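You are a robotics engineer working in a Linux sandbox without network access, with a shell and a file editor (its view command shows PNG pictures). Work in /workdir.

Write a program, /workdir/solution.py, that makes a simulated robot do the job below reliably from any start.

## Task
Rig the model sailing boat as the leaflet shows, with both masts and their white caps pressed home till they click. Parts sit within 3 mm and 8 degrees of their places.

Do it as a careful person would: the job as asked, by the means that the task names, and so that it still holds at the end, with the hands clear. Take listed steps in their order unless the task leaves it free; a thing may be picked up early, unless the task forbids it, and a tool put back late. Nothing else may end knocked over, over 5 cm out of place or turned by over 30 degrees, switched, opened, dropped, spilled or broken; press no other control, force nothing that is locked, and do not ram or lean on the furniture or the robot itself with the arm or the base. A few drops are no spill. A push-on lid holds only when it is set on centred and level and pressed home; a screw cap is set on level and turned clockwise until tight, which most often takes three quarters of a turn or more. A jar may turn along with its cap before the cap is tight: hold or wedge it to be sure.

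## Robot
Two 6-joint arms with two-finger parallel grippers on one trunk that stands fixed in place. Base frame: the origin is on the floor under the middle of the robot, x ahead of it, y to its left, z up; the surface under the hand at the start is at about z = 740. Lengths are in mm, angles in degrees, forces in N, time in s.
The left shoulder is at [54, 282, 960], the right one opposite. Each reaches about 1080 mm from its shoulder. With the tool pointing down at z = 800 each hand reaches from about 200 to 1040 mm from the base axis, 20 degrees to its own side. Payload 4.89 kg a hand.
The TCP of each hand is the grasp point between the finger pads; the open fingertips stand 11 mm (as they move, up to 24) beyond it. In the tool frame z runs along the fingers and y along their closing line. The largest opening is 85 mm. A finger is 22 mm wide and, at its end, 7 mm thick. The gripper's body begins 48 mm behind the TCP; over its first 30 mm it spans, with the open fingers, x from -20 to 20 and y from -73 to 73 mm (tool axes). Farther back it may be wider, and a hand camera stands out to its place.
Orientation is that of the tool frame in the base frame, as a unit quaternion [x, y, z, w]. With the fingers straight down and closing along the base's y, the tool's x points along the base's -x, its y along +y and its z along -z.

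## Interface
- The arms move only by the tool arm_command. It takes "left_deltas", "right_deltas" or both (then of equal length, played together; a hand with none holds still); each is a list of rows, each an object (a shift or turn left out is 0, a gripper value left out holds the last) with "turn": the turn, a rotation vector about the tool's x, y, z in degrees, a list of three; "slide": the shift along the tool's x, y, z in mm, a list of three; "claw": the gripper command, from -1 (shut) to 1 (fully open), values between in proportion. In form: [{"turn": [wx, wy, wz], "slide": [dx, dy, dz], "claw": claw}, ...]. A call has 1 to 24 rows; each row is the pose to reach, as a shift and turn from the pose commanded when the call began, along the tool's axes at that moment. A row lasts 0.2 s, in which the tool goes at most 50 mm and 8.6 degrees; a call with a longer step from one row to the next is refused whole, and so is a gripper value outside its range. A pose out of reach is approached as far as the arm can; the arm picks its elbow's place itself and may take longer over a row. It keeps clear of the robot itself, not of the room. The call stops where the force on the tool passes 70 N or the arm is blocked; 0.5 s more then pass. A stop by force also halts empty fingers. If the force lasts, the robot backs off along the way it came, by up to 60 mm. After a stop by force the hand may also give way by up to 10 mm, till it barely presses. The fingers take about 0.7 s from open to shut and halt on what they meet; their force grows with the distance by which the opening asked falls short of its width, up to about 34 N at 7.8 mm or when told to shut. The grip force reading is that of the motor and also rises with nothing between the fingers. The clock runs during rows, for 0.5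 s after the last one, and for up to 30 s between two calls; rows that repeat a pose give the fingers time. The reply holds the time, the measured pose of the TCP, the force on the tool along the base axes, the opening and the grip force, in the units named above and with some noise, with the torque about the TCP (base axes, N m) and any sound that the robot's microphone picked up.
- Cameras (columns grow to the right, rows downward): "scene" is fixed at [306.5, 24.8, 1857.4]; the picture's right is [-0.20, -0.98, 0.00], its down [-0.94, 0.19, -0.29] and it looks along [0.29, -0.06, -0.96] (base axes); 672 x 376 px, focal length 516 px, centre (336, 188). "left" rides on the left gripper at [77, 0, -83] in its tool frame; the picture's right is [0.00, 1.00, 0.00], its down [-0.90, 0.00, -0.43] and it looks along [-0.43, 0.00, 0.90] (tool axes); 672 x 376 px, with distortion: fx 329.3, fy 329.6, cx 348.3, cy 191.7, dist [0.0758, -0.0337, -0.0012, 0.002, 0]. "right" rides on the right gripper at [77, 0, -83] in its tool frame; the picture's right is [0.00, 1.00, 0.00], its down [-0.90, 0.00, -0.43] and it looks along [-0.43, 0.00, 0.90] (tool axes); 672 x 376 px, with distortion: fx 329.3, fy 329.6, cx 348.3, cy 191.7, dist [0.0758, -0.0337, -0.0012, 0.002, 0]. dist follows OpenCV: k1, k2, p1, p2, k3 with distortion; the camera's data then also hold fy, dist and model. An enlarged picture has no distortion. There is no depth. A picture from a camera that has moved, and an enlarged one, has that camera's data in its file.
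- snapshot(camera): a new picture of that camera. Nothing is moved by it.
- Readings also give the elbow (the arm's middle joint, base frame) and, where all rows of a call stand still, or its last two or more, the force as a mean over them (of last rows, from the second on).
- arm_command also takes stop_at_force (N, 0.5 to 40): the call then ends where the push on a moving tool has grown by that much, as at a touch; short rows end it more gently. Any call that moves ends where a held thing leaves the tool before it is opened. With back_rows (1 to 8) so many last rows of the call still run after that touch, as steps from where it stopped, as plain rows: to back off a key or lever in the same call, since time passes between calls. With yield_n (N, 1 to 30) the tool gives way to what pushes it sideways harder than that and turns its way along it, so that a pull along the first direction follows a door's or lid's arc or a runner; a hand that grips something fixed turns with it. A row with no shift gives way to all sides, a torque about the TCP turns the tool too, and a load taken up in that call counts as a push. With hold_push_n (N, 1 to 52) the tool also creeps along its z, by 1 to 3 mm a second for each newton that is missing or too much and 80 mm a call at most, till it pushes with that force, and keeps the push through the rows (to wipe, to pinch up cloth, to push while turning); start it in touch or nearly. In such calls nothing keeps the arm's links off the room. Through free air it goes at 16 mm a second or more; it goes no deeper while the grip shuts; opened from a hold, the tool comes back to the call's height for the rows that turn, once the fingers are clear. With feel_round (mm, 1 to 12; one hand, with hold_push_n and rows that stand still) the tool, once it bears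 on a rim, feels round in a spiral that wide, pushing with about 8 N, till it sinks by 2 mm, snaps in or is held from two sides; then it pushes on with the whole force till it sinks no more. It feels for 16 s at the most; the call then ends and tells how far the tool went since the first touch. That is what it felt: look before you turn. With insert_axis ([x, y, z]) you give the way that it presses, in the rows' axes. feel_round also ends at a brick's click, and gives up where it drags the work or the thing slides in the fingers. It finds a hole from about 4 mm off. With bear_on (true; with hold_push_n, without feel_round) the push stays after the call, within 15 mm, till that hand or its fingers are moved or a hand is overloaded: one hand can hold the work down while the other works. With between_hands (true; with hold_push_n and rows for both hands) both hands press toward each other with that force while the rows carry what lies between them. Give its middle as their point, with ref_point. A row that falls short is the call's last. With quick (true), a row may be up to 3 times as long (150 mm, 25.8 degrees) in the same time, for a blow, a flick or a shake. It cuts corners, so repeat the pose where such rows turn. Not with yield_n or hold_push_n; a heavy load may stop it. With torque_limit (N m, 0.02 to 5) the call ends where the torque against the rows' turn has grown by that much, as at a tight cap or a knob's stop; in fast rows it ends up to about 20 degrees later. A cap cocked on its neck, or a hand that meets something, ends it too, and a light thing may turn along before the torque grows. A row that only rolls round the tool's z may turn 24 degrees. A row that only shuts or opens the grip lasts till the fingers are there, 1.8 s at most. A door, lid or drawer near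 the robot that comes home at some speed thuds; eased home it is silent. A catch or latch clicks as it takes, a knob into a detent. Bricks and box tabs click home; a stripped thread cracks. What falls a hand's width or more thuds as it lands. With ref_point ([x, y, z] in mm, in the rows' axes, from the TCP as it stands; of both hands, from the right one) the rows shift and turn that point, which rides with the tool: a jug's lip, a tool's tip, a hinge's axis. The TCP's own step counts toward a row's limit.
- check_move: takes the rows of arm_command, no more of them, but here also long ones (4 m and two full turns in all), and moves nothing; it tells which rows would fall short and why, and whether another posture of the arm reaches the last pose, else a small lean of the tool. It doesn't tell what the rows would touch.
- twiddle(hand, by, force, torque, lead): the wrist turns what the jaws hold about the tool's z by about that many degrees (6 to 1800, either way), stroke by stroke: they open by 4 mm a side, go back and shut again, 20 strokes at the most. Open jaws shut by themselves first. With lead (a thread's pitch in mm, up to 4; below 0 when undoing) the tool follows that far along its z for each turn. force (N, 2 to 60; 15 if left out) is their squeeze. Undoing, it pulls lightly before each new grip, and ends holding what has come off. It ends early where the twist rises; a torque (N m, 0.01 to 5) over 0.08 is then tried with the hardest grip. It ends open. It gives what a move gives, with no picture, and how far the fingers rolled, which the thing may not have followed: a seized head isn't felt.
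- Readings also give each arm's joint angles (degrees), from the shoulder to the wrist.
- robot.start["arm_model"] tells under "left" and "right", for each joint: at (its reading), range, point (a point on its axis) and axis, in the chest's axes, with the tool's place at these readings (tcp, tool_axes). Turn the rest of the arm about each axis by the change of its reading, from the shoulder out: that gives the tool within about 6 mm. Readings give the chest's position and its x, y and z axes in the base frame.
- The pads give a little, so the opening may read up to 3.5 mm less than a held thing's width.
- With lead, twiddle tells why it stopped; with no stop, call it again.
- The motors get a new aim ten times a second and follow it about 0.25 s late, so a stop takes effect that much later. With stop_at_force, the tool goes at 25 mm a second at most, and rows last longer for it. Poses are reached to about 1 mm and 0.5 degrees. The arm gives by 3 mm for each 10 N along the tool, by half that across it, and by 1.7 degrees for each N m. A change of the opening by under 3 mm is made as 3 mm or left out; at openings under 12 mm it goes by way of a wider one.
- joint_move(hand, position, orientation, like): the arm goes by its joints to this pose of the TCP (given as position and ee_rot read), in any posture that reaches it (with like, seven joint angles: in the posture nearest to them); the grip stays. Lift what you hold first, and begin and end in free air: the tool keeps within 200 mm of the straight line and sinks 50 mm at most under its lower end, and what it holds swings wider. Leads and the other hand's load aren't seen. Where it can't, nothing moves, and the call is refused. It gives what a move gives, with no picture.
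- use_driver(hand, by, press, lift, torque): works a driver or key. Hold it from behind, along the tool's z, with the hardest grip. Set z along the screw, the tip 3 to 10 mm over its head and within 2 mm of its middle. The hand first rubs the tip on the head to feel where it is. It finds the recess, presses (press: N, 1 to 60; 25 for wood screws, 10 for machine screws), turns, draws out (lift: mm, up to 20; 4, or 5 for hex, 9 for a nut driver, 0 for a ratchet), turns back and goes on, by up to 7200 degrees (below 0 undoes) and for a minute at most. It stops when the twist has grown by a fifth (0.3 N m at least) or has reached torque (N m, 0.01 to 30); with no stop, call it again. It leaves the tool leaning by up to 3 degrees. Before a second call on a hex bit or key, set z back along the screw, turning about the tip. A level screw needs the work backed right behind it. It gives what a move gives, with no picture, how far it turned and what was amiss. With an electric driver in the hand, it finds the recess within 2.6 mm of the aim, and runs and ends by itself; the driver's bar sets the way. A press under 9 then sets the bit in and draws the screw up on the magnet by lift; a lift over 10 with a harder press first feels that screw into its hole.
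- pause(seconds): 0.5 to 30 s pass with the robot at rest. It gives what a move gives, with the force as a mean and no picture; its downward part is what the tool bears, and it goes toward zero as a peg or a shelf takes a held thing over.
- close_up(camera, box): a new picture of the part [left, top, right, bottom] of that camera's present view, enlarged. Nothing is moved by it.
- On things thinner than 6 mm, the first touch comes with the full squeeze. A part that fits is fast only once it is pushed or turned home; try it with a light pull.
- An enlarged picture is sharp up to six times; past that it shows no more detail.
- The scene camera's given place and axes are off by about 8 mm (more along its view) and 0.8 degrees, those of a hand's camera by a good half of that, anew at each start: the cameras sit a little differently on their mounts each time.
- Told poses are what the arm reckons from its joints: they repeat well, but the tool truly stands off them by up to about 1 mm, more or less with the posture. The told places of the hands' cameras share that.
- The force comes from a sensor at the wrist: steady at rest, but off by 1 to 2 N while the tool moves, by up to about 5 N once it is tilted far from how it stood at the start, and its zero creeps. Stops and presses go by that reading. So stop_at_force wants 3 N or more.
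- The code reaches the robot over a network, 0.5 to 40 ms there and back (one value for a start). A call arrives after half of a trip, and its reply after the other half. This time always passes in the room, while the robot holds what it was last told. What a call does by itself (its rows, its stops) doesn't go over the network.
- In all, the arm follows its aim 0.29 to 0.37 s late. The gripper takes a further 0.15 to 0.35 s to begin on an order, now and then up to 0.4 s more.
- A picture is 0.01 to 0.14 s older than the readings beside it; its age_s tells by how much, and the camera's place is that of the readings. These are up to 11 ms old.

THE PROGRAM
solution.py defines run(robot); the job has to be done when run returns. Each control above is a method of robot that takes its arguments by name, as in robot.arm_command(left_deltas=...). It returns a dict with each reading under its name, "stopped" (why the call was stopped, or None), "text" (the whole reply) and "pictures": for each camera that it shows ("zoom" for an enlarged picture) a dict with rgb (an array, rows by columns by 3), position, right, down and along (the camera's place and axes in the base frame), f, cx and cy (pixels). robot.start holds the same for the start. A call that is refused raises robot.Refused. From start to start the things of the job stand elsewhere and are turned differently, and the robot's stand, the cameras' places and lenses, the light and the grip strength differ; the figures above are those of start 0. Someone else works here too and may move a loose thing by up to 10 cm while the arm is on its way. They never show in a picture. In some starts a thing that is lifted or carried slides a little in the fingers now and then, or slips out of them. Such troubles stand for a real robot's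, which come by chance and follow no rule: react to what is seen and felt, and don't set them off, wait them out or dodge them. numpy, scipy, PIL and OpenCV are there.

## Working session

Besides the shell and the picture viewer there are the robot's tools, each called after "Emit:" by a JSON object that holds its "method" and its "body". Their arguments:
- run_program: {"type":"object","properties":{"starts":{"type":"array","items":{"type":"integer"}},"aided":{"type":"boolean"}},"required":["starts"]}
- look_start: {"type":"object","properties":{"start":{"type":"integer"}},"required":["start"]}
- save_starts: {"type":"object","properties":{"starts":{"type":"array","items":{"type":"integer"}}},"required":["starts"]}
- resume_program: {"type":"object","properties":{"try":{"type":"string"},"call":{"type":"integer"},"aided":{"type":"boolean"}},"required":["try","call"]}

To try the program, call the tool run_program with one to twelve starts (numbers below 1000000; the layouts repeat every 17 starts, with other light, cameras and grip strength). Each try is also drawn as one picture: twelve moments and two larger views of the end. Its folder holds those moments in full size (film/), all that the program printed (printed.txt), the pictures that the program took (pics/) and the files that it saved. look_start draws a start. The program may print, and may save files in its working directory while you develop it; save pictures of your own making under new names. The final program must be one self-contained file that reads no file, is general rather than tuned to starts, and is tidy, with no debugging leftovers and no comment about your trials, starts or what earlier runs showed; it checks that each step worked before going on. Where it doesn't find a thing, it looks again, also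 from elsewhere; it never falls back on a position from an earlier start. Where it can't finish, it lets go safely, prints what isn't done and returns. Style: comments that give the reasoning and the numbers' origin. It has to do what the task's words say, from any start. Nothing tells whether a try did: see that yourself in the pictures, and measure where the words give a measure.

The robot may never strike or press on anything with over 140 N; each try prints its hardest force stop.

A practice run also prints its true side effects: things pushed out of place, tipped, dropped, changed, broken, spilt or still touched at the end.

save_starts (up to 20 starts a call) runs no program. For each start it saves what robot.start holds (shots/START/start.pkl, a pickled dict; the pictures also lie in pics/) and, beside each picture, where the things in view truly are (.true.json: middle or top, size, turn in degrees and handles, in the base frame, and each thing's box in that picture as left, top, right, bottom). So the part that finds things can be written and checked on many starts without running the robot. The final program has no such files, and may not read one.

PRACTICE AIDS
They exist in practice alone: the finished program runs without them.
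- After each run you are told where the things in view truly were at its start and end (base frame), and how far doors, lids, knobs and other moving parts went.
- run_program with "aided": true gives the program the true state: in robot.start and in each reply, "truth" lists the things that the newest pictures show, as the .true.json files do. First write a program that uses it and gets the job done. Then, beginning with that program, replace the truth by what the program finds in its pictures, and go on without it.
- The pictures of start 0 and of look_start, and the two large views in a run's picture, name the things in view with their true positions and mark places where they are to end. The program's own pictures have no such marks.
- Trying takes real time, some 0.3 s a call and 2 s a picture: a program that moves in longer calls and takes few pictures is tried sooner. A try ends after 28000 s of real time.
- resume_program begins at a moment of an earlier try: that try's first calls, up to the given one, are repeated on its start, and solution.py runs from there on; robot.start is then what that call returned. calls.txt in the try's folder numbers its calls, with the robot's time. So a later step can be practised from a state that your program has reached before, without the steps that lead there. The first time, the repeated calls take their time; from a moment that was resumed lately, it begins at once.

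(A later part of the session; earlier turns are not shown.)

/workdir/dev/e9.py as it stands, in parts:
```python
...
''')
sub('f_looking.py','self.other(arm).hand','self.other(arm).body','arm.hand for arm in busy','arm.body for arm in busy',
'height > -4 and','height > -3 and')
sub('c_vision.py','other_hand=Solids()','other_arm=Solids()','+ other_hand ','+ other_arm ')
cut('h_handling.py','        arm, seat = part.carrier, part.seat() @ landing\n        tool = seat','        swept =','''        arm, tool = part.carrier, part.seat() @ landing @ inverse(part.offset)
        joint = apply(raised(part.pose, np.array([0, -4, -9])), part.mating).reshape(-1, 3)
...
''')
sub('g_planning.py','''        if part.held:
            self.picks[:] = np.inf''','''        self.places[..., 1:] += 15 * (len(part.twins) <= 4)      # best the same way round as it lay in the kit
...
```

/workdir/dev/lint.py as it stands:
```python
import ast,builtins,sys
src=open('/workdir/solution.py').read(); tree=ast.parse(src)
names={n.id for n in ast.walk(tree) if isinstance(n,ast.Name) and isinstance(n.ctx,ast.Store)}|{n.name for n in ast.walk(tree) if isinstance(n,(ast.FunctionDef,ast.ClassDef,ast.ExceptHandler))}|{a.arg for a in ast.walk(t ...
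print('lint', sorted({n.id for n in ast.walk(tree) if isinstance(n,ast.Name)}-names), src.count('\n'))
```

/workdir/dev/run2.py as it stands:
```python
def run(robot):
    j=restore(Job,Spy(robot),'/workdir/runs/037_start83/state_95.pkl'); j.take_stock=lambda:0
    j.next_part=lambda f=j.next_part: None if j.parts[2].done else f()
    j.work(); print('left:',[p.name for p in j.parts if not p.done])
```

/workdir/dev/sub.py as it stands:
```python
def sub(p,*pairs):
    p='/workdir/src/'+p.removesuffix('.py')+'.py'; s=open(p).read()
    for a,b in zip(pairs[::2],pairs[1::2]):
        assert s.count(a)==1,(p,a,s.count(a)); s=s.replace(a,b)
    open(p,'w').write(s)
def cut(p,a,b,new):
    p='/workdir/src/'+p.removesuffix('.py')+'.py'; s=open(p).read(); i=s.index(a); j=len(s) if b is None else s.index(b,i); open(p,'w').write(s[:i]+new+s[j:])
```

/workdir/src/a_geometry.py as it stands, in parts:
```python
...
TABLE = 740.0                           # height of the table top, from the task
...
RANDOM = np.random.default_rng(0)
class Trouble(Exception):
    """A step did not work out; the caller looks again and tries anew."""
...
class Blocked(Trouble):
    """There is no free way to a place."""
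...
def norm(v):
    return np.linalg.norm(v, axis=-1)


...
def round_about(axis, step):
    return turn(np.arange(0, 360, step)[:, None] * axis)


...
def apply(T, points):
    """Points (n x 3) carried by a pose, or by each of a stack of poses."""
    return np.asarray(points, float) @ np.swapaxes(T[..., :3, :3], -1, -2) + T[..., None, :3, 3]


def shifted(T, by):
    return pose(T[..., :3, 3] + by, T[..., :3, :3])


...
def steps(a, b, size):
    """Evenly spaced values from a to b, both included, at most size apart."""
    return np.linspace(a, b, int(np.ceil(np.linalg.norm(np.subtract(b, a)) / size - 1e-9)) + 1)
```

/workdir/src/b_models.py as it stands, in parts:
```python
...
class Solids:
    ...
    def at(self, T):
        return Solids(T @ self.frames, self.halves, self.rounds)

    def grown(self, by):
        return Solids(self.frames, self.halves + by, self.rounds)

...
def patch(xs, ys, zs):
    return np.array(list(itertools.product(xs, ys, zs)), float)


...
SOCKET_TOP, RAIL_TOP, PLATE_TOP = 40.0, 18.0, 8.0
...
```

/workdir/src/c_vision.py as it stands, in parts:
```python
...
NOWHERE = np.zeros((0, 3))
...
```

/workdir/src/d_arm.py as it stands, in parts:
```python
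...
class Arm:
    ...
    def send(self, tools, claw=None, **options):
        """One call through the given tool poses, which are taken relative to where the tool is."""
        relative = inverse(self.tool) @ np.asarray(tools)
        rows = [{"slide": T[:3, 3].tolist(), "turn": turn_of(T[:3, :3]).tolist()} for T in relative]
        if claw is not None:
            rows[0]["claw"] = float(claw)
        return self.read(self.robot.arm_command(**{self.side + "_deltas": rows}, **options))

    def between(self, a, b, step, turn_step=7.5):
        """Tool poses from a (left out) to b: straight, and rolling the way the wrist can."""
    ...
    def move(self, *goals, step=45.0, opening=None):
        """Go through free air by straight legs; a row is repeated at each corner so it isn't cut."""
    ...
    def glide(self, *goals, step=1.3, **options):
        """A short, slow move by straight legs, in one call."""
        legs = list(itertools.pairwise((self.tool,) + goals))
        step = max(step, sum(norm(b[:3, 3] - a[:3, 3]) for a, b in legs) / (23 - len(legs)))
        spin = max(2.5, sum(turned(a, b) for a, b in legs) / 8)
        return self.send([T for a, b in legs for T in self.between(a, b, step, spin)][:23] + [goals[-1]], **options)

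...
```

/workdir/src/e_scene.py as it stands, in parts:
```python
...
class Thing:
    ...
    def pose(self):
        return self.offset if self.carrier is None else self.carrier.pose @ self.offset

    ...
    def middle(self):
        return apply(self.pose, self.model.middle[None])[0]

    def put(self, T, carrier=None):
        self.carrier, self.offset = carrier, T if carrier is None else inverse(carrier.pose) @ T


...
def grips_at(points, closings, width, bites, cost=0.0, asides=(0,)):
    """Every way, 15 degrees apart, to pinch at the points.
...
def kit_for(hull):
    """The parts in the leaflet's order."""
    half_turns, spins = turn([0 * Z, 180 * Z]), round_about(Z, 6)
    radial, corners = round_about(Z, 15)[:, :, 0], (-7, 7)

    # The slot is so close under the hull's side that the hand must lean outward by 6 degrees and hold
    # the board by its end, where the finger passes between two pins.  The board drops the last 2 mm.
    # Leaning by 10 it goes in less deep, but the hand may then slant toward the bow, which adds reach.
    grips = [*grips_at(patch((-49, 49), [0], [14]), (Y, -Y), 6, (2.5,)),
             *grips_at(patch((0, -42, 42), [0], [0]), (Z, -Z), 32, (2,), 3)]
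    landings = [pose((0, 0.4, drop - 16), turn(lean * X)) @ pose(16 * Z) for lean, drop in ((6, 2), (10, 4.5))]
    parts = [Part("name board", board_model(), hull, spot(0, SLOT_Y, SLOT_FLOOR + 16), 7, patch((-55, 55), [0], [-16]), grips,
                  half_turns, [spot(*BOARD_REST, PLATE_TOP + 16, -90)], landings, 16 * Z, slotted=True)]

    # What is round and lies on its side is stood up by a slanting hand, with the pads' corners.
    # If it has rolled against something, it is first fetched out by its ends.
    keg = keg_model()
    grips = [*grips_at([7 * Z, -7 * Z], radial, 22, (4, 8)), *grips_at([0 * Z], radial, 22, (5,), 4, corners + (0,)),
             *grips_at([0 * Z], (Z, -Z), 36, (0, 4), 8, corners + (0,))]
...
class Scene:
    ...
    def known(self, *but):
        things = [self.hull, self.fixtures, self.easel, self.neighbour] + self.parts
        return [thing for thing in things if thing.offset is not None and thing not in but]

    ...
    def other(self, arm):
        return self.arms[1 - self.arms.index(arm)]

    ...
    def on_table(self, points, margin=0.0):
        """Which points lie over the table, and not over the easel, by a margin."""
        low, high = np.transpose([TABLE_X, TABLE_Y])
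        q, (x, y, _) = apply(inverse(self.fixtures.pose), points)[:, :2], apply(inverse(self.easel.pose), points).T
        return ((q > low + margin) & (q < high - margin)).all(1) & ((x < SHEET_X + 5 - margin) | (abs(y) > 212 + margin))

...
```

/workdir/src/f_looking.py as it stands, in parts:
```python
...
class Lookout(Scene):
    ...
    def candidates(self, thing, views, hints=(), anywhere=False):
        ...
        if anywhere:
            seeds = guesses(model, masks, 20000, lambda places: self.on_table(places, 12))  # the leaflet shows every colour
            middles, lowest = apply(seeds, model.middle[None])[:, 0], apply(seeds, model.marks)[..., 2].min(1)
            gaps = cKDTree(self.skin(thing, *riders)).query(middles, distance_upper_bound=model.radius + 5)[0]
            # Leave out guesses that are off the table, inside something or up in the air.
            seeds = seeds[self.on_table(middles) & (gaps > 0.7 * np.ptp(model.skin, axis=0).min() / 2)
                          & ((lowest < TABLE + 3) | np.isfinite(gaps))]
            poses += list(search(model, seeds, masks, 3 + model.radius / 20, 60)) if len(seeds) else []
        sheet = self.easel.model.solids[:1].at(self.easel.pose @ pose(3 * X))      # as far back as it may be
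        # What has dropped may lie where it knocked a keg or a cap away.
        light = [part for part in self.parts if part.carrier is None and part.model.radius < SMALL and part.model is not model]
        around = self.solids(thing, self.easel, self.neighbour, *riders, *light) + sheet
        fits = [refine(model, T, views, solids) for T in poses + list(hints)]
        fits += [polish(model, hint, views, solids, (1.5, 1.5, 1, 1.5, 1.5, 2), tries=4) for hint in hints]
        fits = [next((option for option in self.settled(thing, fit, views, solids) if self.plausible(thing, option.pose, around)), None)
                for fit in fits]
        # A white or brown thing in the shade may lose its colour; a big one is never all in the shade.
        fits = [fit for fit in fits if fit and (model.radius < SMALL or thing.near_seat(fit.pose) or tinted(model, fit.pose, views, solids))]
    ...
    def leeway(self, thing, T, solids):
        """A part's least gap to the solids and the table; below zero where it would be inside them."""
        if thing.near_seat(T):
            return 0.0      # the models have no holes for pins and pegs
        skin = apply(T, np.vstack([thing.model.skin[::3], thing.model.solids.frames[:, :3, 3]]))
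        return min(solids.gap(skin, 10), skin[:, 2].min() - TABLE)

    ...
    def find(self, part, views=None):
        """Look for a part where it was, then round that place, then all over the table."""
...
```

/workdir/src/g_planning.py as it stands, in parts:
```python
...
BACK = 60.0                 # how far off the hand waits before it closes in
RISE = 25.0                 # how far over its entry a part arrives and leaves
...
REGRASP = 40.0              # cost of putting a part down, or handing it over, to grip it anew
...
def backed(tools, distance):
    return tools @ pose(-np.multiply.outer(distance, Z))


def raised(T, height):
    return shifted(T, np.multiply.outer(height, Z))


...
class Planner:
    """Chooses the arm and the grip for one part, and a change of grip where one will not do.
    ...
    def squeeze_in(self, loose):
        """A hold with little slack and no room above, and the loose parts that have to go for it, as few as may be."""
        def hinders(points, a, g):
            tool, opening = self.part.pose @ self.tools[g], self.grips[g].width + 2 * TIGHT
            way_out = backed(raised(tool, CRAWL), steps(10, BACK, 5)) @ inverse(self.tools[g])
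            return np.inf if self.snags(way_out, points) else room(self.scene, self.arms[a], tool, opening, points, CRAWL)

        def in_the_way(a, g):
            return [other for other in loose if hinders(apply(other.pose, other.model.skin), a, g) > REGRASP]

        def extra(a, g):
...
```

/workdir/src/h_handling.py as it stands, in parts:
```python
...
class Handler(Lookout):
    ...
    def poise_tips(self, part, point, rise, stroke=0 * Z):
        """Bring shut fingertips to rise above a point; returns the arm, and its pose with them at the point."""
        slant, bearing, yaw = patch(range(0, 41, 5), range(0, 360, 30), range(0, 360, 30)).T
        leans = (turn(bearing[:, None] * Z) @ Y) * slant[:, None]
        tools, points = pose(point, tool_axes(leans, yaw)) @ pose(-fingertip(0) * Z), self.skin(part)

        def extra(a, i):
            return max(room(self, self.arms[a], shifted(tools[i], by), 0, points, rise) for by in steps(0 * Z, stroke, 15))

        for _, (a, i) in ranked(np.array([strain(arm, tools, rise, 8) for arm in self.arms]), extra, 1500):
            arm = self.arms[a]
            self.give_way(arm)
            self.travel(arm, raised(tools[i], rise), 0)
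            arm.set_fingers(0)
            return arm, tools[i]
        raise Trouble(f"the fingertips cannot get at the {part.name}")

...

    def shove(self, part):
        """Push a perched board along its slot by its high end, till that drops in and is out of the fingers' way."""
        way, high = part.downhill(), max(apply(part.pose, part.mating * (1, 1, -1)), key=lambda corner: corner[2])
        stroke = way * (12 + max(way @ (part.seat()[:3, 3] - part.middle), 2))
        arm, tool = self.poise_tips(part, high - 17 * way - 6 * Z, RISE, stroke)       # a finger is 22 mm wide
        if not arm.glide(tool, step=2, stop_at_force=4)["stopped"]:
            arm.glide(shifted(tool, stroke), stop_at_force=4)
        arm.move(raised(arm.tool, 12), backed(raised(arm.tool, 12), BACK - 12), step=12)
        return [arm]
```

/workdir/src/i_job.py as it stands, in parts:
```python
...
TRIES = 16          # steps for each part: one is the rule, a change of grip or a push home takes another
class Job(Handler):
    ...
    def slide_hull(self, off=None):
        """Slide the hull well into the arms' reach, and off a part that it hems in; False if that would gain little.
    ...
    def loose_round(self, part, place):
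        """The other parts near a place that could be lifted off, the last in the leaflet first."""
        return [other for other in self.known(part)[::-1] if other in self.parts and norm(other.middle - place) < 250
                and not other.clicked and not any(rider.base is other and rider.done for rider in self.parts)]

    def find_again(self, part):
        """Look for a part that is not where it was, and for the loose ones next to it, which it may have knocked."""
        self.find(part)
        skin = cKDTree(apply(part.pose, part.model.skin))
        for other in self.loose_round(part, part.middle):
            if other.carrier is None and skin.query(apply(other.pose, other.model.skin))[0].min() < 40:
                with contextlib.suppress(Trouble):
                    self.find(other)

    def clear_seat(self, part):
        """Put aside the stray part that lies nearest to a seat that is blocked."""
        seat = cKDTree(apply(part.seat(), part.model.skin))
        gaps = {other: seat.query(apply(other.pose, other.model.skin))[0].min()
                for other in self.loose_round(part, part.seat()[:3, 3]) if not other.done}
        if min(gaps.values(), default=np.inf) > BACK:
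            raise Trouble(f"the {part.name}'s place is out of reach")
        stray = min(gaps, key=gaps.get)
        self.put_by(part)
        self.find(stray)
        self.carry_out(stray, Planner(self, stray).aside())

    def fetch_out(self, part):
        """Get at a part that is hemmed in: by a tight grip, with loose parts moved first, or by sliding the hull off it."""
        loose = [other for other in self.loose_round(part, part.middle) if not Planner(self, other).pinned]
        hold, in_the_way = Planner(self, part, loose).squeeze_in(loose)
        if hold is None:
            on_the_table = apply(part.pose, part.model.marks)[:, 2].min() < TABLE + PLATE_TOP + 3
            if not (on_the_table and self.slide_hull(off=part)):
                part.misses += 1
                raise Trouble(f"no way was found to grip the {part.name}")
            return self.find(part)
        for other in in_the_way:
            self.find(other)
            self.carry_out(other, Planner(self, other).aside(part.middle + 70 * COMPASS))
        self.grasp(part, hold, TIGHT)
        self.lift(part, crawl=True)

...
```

View /tmp/m.png

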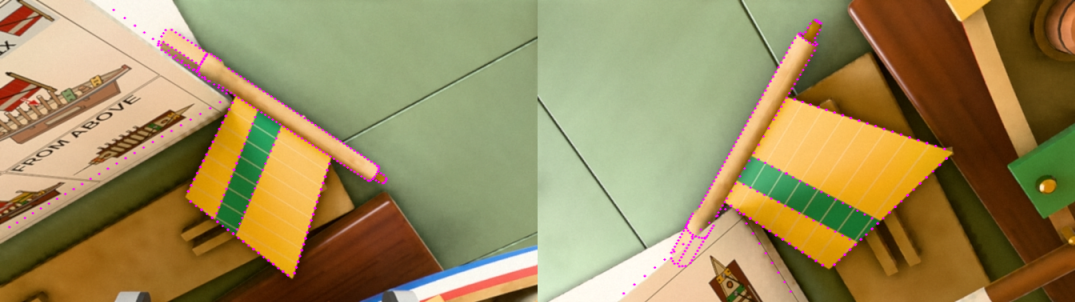

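```bash
cd /workdir/dev; cat > e.py <<'E'
from sub import *
sub('f_looking','''        sheet = self.easel.model.solids[:1].at(self.easel.pose @ pose(3 * X))      # as far back as it may be
''','''        sheet = self.easel.model.solids[:1].grown(-15 * Y).at(self.easel.pose @ pose(3 * X))    # as far off as it may be
''')
sub('e_scene','''    grips = [*grips_at(patch((-49, 49), [0], [14]), (Y, -Y), 6, (2.5,)),
             *grips_at(patch((0, -42, 42), [0], [0]), (Z, -Z), 32, (2,), 3)]
''','''    # The other grips are for a board that has dropped, and lies flat or leans on something.
    grips = [*grips_at(patch((-49, 49), [0], [14]), (Y, -Y), 6, (2.5,)),
             *grips_at(patch((0, -42, 42), [0], [0]), (Z, -Z), 32, (2,), 3),
             *grips_at([12 * Z, *patch((0, -44, 44), [0], [-12])], (Y, -Y), 6, (3,), 15)]
''')
sub('g_planning','''            return [other for other in loose if hinders(apply(other.pose, other.model.skin), a, g) > REGRASP]
''','''            bearable = hinders(NOWHERE, a, g) + REGRASP
            return [other for other in loose if hinders(apply(other.pose, other.model.skin), a, g) > bearable]
''')
sub('h_handling','''    def shove(self, part):
''','''    def roomier(self, part):
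        """A short, free slide that takes a part away from what stands round it; chance keeps it from being the same each time."""
        skin, solids, points = apply(part.pose, part.model.skin[::3]), self.solids(part), self.skin(part)
        around = cKDTree(points[points[:, 2] > skin[:, 2].min() + 3, :2])
        least = min(self.leeway(part, raised(part.pose, 2), solids), 0) - 1.5

        def free(shift):
            return self.leeway(part, shifted(part.pose, shift + 2 * Z), solids) > least and self.on_table(skin + shift, 5).mean() > 0.9

        shifts = [shift for way in round_about(Z, 15)[:, :, 0] for shift in itertools.takewhile(free, np.outer(steps(8, 56, 8), way))]
        if not shifts:
            raise Trouble(f"the {part.name} is wedged in")
        crowding = [np.exp(-around.query((skin + shift)[:, :2])[0] / 25).mean() / norm(shift) ** 0.2 for shift in shifts]
        return shifts[np.argmin(crowding * RANDOM.uniform(0.85, 1.15, len(shifts)))]

    def drag(self, part):
        """Draw a part into the open under the fingertips, bearing lightly on a high spot near its middle."""
        shift, spots = self.roomier(part), apply(part.pose, part.model.skin)
        spots = spots[[spot[2] > spots[norm(spots[:, :2] - spot[:2]) < 5, 2].max() - 1 for spot in spots]]
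        while len(spots):
            spot = spots[np.argmin(norm(spots[:, :2] - part.middle[:2]) - 2 * spots[:, 2] + RANDOM.uniform(0, 10, len(spots)))]
            spots = spots[norm(spots - spot) > 10 + part.model.radius / 5]
            with contextlib.suppress(Blocked):
                arm, tool = self.poise_tips(part, spot, RISE, shift)
                if arm.glide(raised(tool, -3), stop_at_force=4)["stopped"]:
                    arm.send(arm.between(arm.tool, shifted(arm.tool, shift), 2.5), hold_push_n=4, stop_at_force=8)
                return arm.move(raised(arm.tool, 12), backed(raised(arm.tool, 12), BACK - 12), step=12)
        raise Trouble(f"no way was found to get at the {part.name}")

    def shove(self, part):
''','''        raise Trouble(f"the fingertips cannot get at the {part.name}")''','''        raise Blocked(f"the fingertips cannot get at the {part.name}")''')
cut('i_job','''    def find_again(self, part):''','''    def clear_seat(self, part):''','''    def sort_out(self, parts):
        """Find parts that may have been knocked about, each regardless of where the later ones were."""
        low = {part: part.pose for part in parts if part.carrier is None and apply(part.pose, part.model.marks)[:, 2].max() < TABLE + 70}
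        for part in low:
            part.offset, part.doubtful = None, True
        for part, T in low.items():
            part.put(T)
            with contextlib.suppress(Trouble):
                self.find(part)

    def find_again(self, part):
        """Look for a part that is not where it was.  It may have knocked others, and lie where they were."""
        try:
            self.find(part)
        except Trouble:
            self.sort_out([other for other in self.known(part) + self.known() if other in self.parts])
            return self.find(part) if part.doubtful else None
        skin = cKDTree(apply(part.pose, part.model.skin))
        self.sort_out([other for other in self.loose_round(part, part.middle) if skin.query(apply(other.pose, other.model.skin))[0].min() < 40])

''')
cut('i_job','''    def fetch_out(self, part):''','''        for other in in_the_way:''','''    def loosen(self, part, on_the_table):
        """Make room round a part, by turns sliding the hull off it and dragging it clear."""
        if on_the_table and part.tries % 2 and self.slide_hull(off=part):
            return self.find(part)
        before = part.middle
        part.misses += 1        # unless it moves, it may be a look-alike
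        self.drag(part)
        self.find(part)
        part.misses *= norm(part.middle - before) < 4

    def fetch_out(self, part):
        """Get at a part that is hemmed in: by a tight grip, with loose parts moved first, or by making room round it."""
        loose = [other for other in self.loose_round(part, part.middle) if not Planner(self, other).pinned]
        hold, in_the_way = Planner(self, part, loose).squeeze_in(loose)
        on_the_table = apply(part.pose, part.model.marks)[:, 2].min() < TABLE + PLATE_TOP + 3
        # For what lies beside the boat, unrigging is the last resort.
        if hold is None or part.misses or on_the_table and part.tries < TRIES / 2 and any(other.done for other in in_the_way):
            return self.loosen(part, on_the_table)
''')
E
cat sub.py | head -20; python3 e.py; cd ..; grep -n "class Blocked\|class HemmedIn\|class Trouble" -A1 src/*.py; grep -n "def find_again" -B12 -A12 src/i_job.py | head -5; grep -n "^== " runs/039_start2[134]/log.txt | awk -F'call ' '{split($2,a," "); r=substr($1,14,2); n=a[1]; if((r==21&&n>398&&n<470)||(r==23&&n>601&&n<660)||(r==24&&n>113&&n<330)) print r,n}'
```

```text
def sub(p,*pairs):
    p='/workdir/src/'+p.removesuffix('.py')+'.py'; s=open(p).read()
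    for a,b in zip(pairs[::2],pairs[1::2]):
        assert s.count(a)==1,(p,a,s.count(a)); s=s.replace(a,b)
    open(p,'w').write(s)
def cut(p,a,b,new):
    p='/workdir/src/'+p.removesuffix('.py')+'.py'; s=open(p).read(); i=s.index(a); j=len(s) if b is None else s.index(b,i); open(p,'w').write(s[:i]+new+s[j:])
src/a_geometry.py:27:class Trouble(Exception):
src/a_geometry.py-28-    """A step did not work out; the caller looks again and tries anew."""
--
src/a_geometry.py:31:class HemmedIn(Trouble):
src/a_geometry.py-32-    """A part lies where no hand can get at it."""
--
src/a_geometry.py:35:class Blocked(Trouble):
src/a_geometry.py-36-    """There is no free way to a place."""
121-                and not other.clicked and not any(rider.base is other and rider.done for rider in self.parts)]
122-
123-    def sort_out(self, parts):
124-        """Find parts that may have been knocked about, each regardless of where the later ones were."""
125-        low = {part: part.pose for part in parts if part.carrier is None and apply(part.pose, part.model.marks)[:, 2].max() < TABLE + 70}
```

```bash
cd /workdir && cat dev/b.sh && cat dev/rs.sh && cat mk.sh && wc -l src/*.py && ls runs | tail -30
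```

```text
#!/bin/sh
cd /workdir && cat src/*.py dev/log.py dev/${1:-run2}.py > solution.py && python3 dev/lint.py
#!/bin/sh
# rs.sh RUN CALL : build a dev solution that resumes from a checkpoint
cat > /workdir/dev/run2.py <<EOF
def run(robot):
    j=restore(Job,Spy(robot),'/workdir/runs/$1/state_$2.pkl'); j.take_stock=lambda:0
    $3
    j.work(); print('left:',[p.name for p in j.parts if not p.done])
EOF
/workdir/dev/b.sh run2
#!/bin/sh
cd /workdir && cat src/*.py > solution.py
   121 src/a_geometry.py
   456 src/b_models.py
   370 src/c_vision.py
   159 src/d_arm.py
   288 src/e_scene.py
   319 src/f_looking.py
   289 src/g_planning.py
   283 src/h_handling.py
   315 src/i_job.py
  2600 total
034_start73
034_start74
034_start75
034_start76
034_start77
034_start78
034_start79
035_start78
036_start78
037_start80
037_start81
037_start82
037_start83
037_start84
037_start85
037_start86
037_start87
037_start88
037_start89
037_start90
037_start95
038_start83
039_start17
039_start18
039_start19
039_start20
039_start21
039_start22
039_start23
039_start24
```

```bash
cd /workdir && cat src/i_job.py
```

```text
# ---------------------------------------------------------------------------- the job

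TRIES = 16          # steps for each part: one is the rule, a change of grip or a push home takes another


class Job(Handler):
    """Works through the leaflet, checks each step and mends what went wrong."""

    def find_hull(self):
        """Look where the hull was and round there; failing that, all over the table."""
        last, self.hull.doubtful = self.hull.pose, True
        for attempt in range(2):
            views = self.survey() if attempt else self.look_round(last[:3, 3])
            span = np.array([-150, 150]) * (1 + attempt)
            starts = [last, self.find_standing(self.hull, views, last[0, 3] + span, last[1, 3] + span).pose]
            fits = []
            for T in starts:
                self.hull.put(T)        # with all that sits on it
                fits.append(refine(self.hull.model, T, views, self.solids(self.hull), (3, 3, 1, 0.2, 0.2, 1)))
            self.hull.put(last)
            fit = max(fits, key=lambda fit: fit.support)
            if fit.support > SURE - 0.15:
                self.hull.put(fit.pose)
                self.hull.doubtful = False
                return
        raise Trouble("the hull was not found")

    def shortfall(self, hull):
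        """By how much the arms fall short of working upright at the slot and the mastheads of a hull there."""
        board = self.parts[0]
        slot = board.goal @ board.landings[0] @ pose((49, 0, 35), DOWN)
        tools = hull @ np.array([backed(slot, BACK), pose((STATION["green"], 0, 310), DOWN), pose((STATION["orange"], 0, 200), DOWN)])
        stretch = np.min([arm.posture(tools)[0] for arm in self.arms], 0)
        return np.maximum(stretch - (REACH - 12), 0) @ (0 if board.done else 6, 1, 1)

    def slide_hull(self, off=None):
        """Slide the hull well into the arms' reach, and off a part that it hems in; False if that would gain little.

        Kegs and caps that stand in its way are put aside first.
        """
        hull = self.hull
        small = [part for part in self.known(off) if part.model.radius < SMALL and part.carrier is None]
        riders = [part for part in self.parts if part.carrier is not None]
        fixed = cKDTree(self.skin(hull, off, *small, *riders)[:, :2])
        whole, stand = (apply(hull.pose, np.unique(np.round(points / 5) * (5, 5, 0), axis=0))
                        for points in (hull.model.skin, hull.model.skin[hull.model.skin[:, 2] < STAND]))

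        def swept(shift, points=whole):
            return (points + steps(0 * Z, shift, 15)[:, None]).reshape(-1, 3)

        def apart(part, points):
            return norm(points[:, :2] - part.middle[:2]).min()

        def gap(shift):
            return fixed.query(swept(shift)[:, :2], distance_upper_bound=20)[0].min()

        def cost(shift):
            crowding = 0 if off is None else 4 * max(55 - apart(off, whole + shift), 0)
            return self.shortfall(shifted(hull.pose, shift)) + norm(shift) / 8 + crowding

        def extra(i):
            if gap(shifts[i]) < least_gap or off and apart(off, swept(shifts[i], stand)) < apart(off, stand) - 2:
                return np.inf
            return 10 * sum(apart(part, swept(shifts[i])) < 38 for part in small)

        shifts, least_gap = patch(range(-150, 41, 5), range(-200, 201, 10), [0]), min(12, gap(0 * Z) - 1)
        least, (i,) = next(ranked(np.array([cost(shift) for shift in shifts]), extra), (np.inf, [0]))
        if least > cost(0 * Z) - 25:
            return False
        for part in small:
            if part.doubtful or apart(part, swept(shifts[i])) < 38:
                self.find(part)
            if apart(part, swept(shifts[i])) < 38:
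                self.carry_out(part, Planner(self, part).aside(swept(shifts[i])))
                self.find(part)
        self.drag_hull(shifts[i])
        return True

    def drag_hull(self, shift):
        """Slide the hull over the table by its gunwale, held near the middle; it takes some 6 N."""
        walls = [(x, side * half_beam(x), GUNWALE - 6) for x in (-82, -50, -18, 14, 47, 92) for side in (1, -1)]
        grips = list(grips_at(walls, (Y, -Y), 8, (6,)))
        tools, points = self.hull.pose @ np.array([grip.tool for grip in grips]), self.skin()
        levers = abs(np.cross(apply(self.hull.pose, [grip.point for grip in grips]) - self.hull.middle, unit(shift))[:, 2])
        costs = np.array([strain(arm, tools, RISE) + strain(arm, shifted(tools, shift), RISE) + levers / 2 for arm in self.arms])
        for _, (a, g) in ranked(costs, lambda a, g: room(self, self.arms[a], tools[g], 22, points, RISE)):
            arm = self.arms[a]
            self.give_way(arm)
            self.travel(arm, backed(tools[g], BACK), 22)
            wall = apply(self.hull.pose, [grips[g].point])
            if not self.agree([self.shoot(arm, wall, 70)], [self.hull], wall[0])[0]:
                raise Trouble("the hull is not where it was")
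            if arm.glide(self.hull.pose @ grips[g].tool, step=3, stop_at_force=6)["stopped"]:
                raise Trouble("the fingers met something on their way to the gunwale")
            arm.set_fingers(0)
            start = arm.tool[:3, 3]
            arm.glide(shifted(arm.tool, shift), step=4, stop_at_force=25)
            self.hull.put(shifted(self.hull.pose, (arm.tool[:3, 3] - start) * (1, 1, 0)))
            arm.set_fingers(22)
            arm.move(backed(arm.tool, BACK), step=12)
            return self.find_hull()
        raise Trouble("the hull is out of reach")

    def carry_out(self, part, plan):
        """Follow a plan; if the part went to its seat, returns the arms that look at it."""
        if not part.held:
            self.grasp(part, plan.first)
            self.lift(part)
        if plan.second:
            self.hand_over(part, plan.stage, plan.second)
        elif plan.stage is not None:
            self.put_down(part, plan.stage)
        landing = (plan.second or plan.first).landing
        return None if landing is None else self.place(part, landing)

    def loose_round(self, part, place):
        """The other parts near a place that could be lifted off, the last in the leaflet first."""
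        return [other for other in self.known(part)[::-1] if other in self.parts and norm(other.middle - place) < 250
                and not other.clicked and not any(rider.base is other and rider.done for rider in self.parts)]

    def sort_out(self, parts):
        """Find parts that may have been knocked about, each regardless of where the later ones were."""
        low = {part: part.pose for part in parts if part.carrier is None and apply(part.pose, part.model.marks)[:, 2].max() < TABLE + 70}
        for part in low:
            part.offset, part.doubtful = None, True
        for part, T in low.items():
            part.put(T)
            with contextlib.suppress(Trouble):
                self.find(part)

    def find_again(self, part):
        """Look for a part that is not where it was.  It may have knocked others, and lie where they were."""
        try:
            self.find(part)
        except Trouble:
            self.sort_out([other for other in self.known(part) + self.known() if other in self.parts])
            return self.find(part) if part.doubtful else None
        skin = cKDTree(apply(part.pose, part.model.skin))
        self.sort_out([other for other in self.loose_round(part, part.middle) if skin.query(apply(other.pose, other.model.skin))[0].min() < 40])

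    def clear_seat(self, part):
        """Put aside the stray part that lies nearest to a seat that is blocked."""
        seat = cKDTree(apply(part.seat(), part.model.skin))
        gaps = {other: seat.query(apply(other.pose, other.model.skin))[0].min()
                for other in self.loose_round(part, part.seat()[:3, 3]) if not other.done}
        if min(gaps.values(), default=np.inf) > BACK:
            raise Trouble(f"the {part.name}'s place is out of reach")
        stray = min(gaps, key=gaps.get)
        self.put_by(part)
        self.find(stray)
        self.carry_out(stray, Planner(self, stray).aside())

    def loosen(self, part, on_the_table):
        """Make room round a part, by turns sliding the hull off it and dragging it clear."""
        if on_the_table and part.tries % 2 and self.slide_hull(off=part):
            return self.find(part)
        before = part.middle
        part.misses += 1        # unless it moves, it may be a look-alike
        self.drag(part)
        self.find(part)
        part.misses *= norm(part.middle - before) < 4

    def fetch_out(self, part):
        """Get at a part that is hemmed in: by a tight grip, with loose parts moved first, or by making room round it."""
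        loose = [other for other in self.loose_round(part, part.middle) if not Planner(self, other).pinned]
        hold, in_the_way = Planner(self, part, loose).squeeze_in(loose)
        on_the_table = apply(part.pose, part.model.marks)[:, 2].min() < TABLE + PLATE_TOP + 3
        # For what lies beside the boat, unrigging is the last resort.
        if hold is None or part.misses or on_the_table and part.tries < TRIES / 2 and any(other.done for other in in_the_way):
            return self.loosen(part, on_the_table)
        for other in in_the_way:
            self.find(other)
            self.carry_out(other, Planner(self, other).aside(part.middle + 70 * COMPASS))
        self.grasp(part, hold, TIGHT)
        self.lift(part, crawl=True)

    def inspect(self, part, views):
        """Note where a part is that was just seated; it gets a closer look unless the pictures show it so."""
        part.doubtful = True
        if not self.agree(views, part.bases(), part.seat()[:3, 3])[0]:
            self.find_hull()
        else:
            fit = polish(part.model, part.nearest_seat(), views, self.solids(part), (1.5, 1.5, 1.5, 3, 3, 3))
            if fit.support > SURE + 0.05 and fit.seen > 25 and tinted(part.model, fit.pose, views, self.solids(part)):
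                part.note(fit.pose)
        if part.clicked and (part.doubtful or not part.sits()):
            part.note(part.seat())      # only a part that is home clicks
        elif part.doubtful or not part.sits():
            self.find(part)

    def still_sits(self, part):
        """Look at a part that was seated.  Taking it out again can do harm, so that needs plain evidence."""
        views, supports, seated = [], [], part.offset
        for _ in range(2):
            views.append(self.look(apply(part.pose, part.model.marks), [part], [unit(view.eye - part.middle) for view in views]))
            self.agree(views[-1:], part.bases(), part.seat()[:3, 3])
            fit = polish(part.model, part.pose, views[-1:], self.solids(part), (1, 1, 0.5, 1.5, 1.5, 1.5))
            supports += [fit.support] if fit.seen > 25 else []
            if fit.seen > 25 and fit.support > SURE - 0.05 and tinted(part.model, fit.pose, views[-1:], self.solids(part)):
                return True
        if supports:
            with contextlib.suppress(Trouble):
                self.find(part)
            if not part.sits(2) or part.doubtful and max(supports) < SURE - 0.25:
                return False
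        part.offset, part.carrier, part.doubtful = seated, part.base, False
        return True

    def get_clear(self):
        """After a trouble: note a part that has slipped away, and draw the hands back, an empty one first."""
        for arm in sorted(self.arms, key=lambda arm: self.load(arm) is not None):
            arm.read(self.robot.pause(seconds=0.5))
            part = self.load(arm)
            if part and arm.opening < part.grip.width - 4.5:
                part.put(shifted(part.pose, (TABLE + 10 - part.middle[2]) * Z))
                part.doubtful, part = True, None
            if self.clearance(arm, arm.tool[None], arm.opening, self.obstacles(arm), part) < 20:
                arm.glide(raised(arm.tool, part.entry + RISE) if part else backed(arm.tool, BACK), step=4, stop_at_force=20)

    def recover(self, part):
        """Get the hands clear, and see again where things are: what has dropped may have knocked others."""
        self.get_clear()
        for other in self.parts:
            if other.held:
                other.setbacks += 1
                other.failures[tuple(other.grip.point)] += 1
                self.travel(other.carrier, other.carrier.home)
        part.doubtful = not part.held
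        self.audit(part.bases()[1:] if part.held else self.parts)

    def is_fast(self, part):
        """What has clicked stays, and a mast holds its thwart down."""
        return any(other.clicked and (other is part or other.base is part) for other in self.parts)

    def advance(self, part):
        """One step toward the part's seat, from whatever state it is in."""
        if part.doubtful and not part.held:
            self.find_again(part)
        watchers = None
        if not part.held and not part.sits() and part.perched():
            watchers = self.shove(part)
        elif part.held or not (part.sits() or part.started()):
            if part is self.parts[0] and not part.held:
                self.slide_hull()
            try:
                plan = Planner(self, part).best()
            except HemmedIn:
                return self.fetch_out(part)
            except Blocked:
                return self.clear_seat(part)
            watchers = self.carry_out(part, plan)
        elif not part.sits() or part.clicked != part.clicks:
            watchers = self.push_home(part)
        if watchers:
            self.inspect(part, [self.shoot(arm, apply(part.seat(), part.model.marks), 25) for arm in watchers])
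        part.done = part.sits() and part.clicked == part.clicks

    def put_by(self, part):
        """Lay a held part on the table, to free the hand."""
        self.get_clear()
        if part.held:
            self.carry_out(part, Planner(self, part).aside())

    def audit(self, parts):
        """See where the hull is, and that those of the parts that only lie in place still do."""
        self.find_hull()
        for part in parts:
            if part.done and not self.is_fast(part):
                part.done = self.still_sits(part)

    def park(self):
        self.get_clear()
        for arm in self.arms:
            self.give_way(arm)

    def attempt(self, step, *args, times=3):
        """Carry out a step, telling of its troubles, the numerics' included; False if it keeps failing."""
        for _ in range(times):
            try:
                step(*args)
                return True
            except (Trouble, self.robot.Refused, ValueError, cv2.error) as trouble:
                print(f"{step.__name__}: {trouble}")
        return False

    def next_part(self):
        """The first part in the leaflet that is still to do and can be done; the hands are freed of any other."""
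        part = next((part for part in self.parts if not part.done and part.ready and part.tries < TRIES), None)
        part = None if self.hull.doubtful else part         # nothing is safe to do round a hull that is lost
        for other in self.parts:
            if other.held and other is not part and not self.attempt(self.put_by, other):
                return None
        return part

    def work(self):
        if not self.attempt(self.take_stock):
            return
        for _ in range(3):
            while part := self.next_part():
                part.tries += 1
                if not self.attempt(self.advance, part, times=1):
                    self.attempt(self.recover, part)
            self.attempt(self.audit, self.parts)
            if not self.next_part():
                break
        self.attempt(self.park)


def run(robot):
    job = Job(robot)
    job.work()
    left = [part.name for part in job.parts if not part.done]
    print("Not done: " + ", ".join(left) if left else "The boat is rigged.")
```

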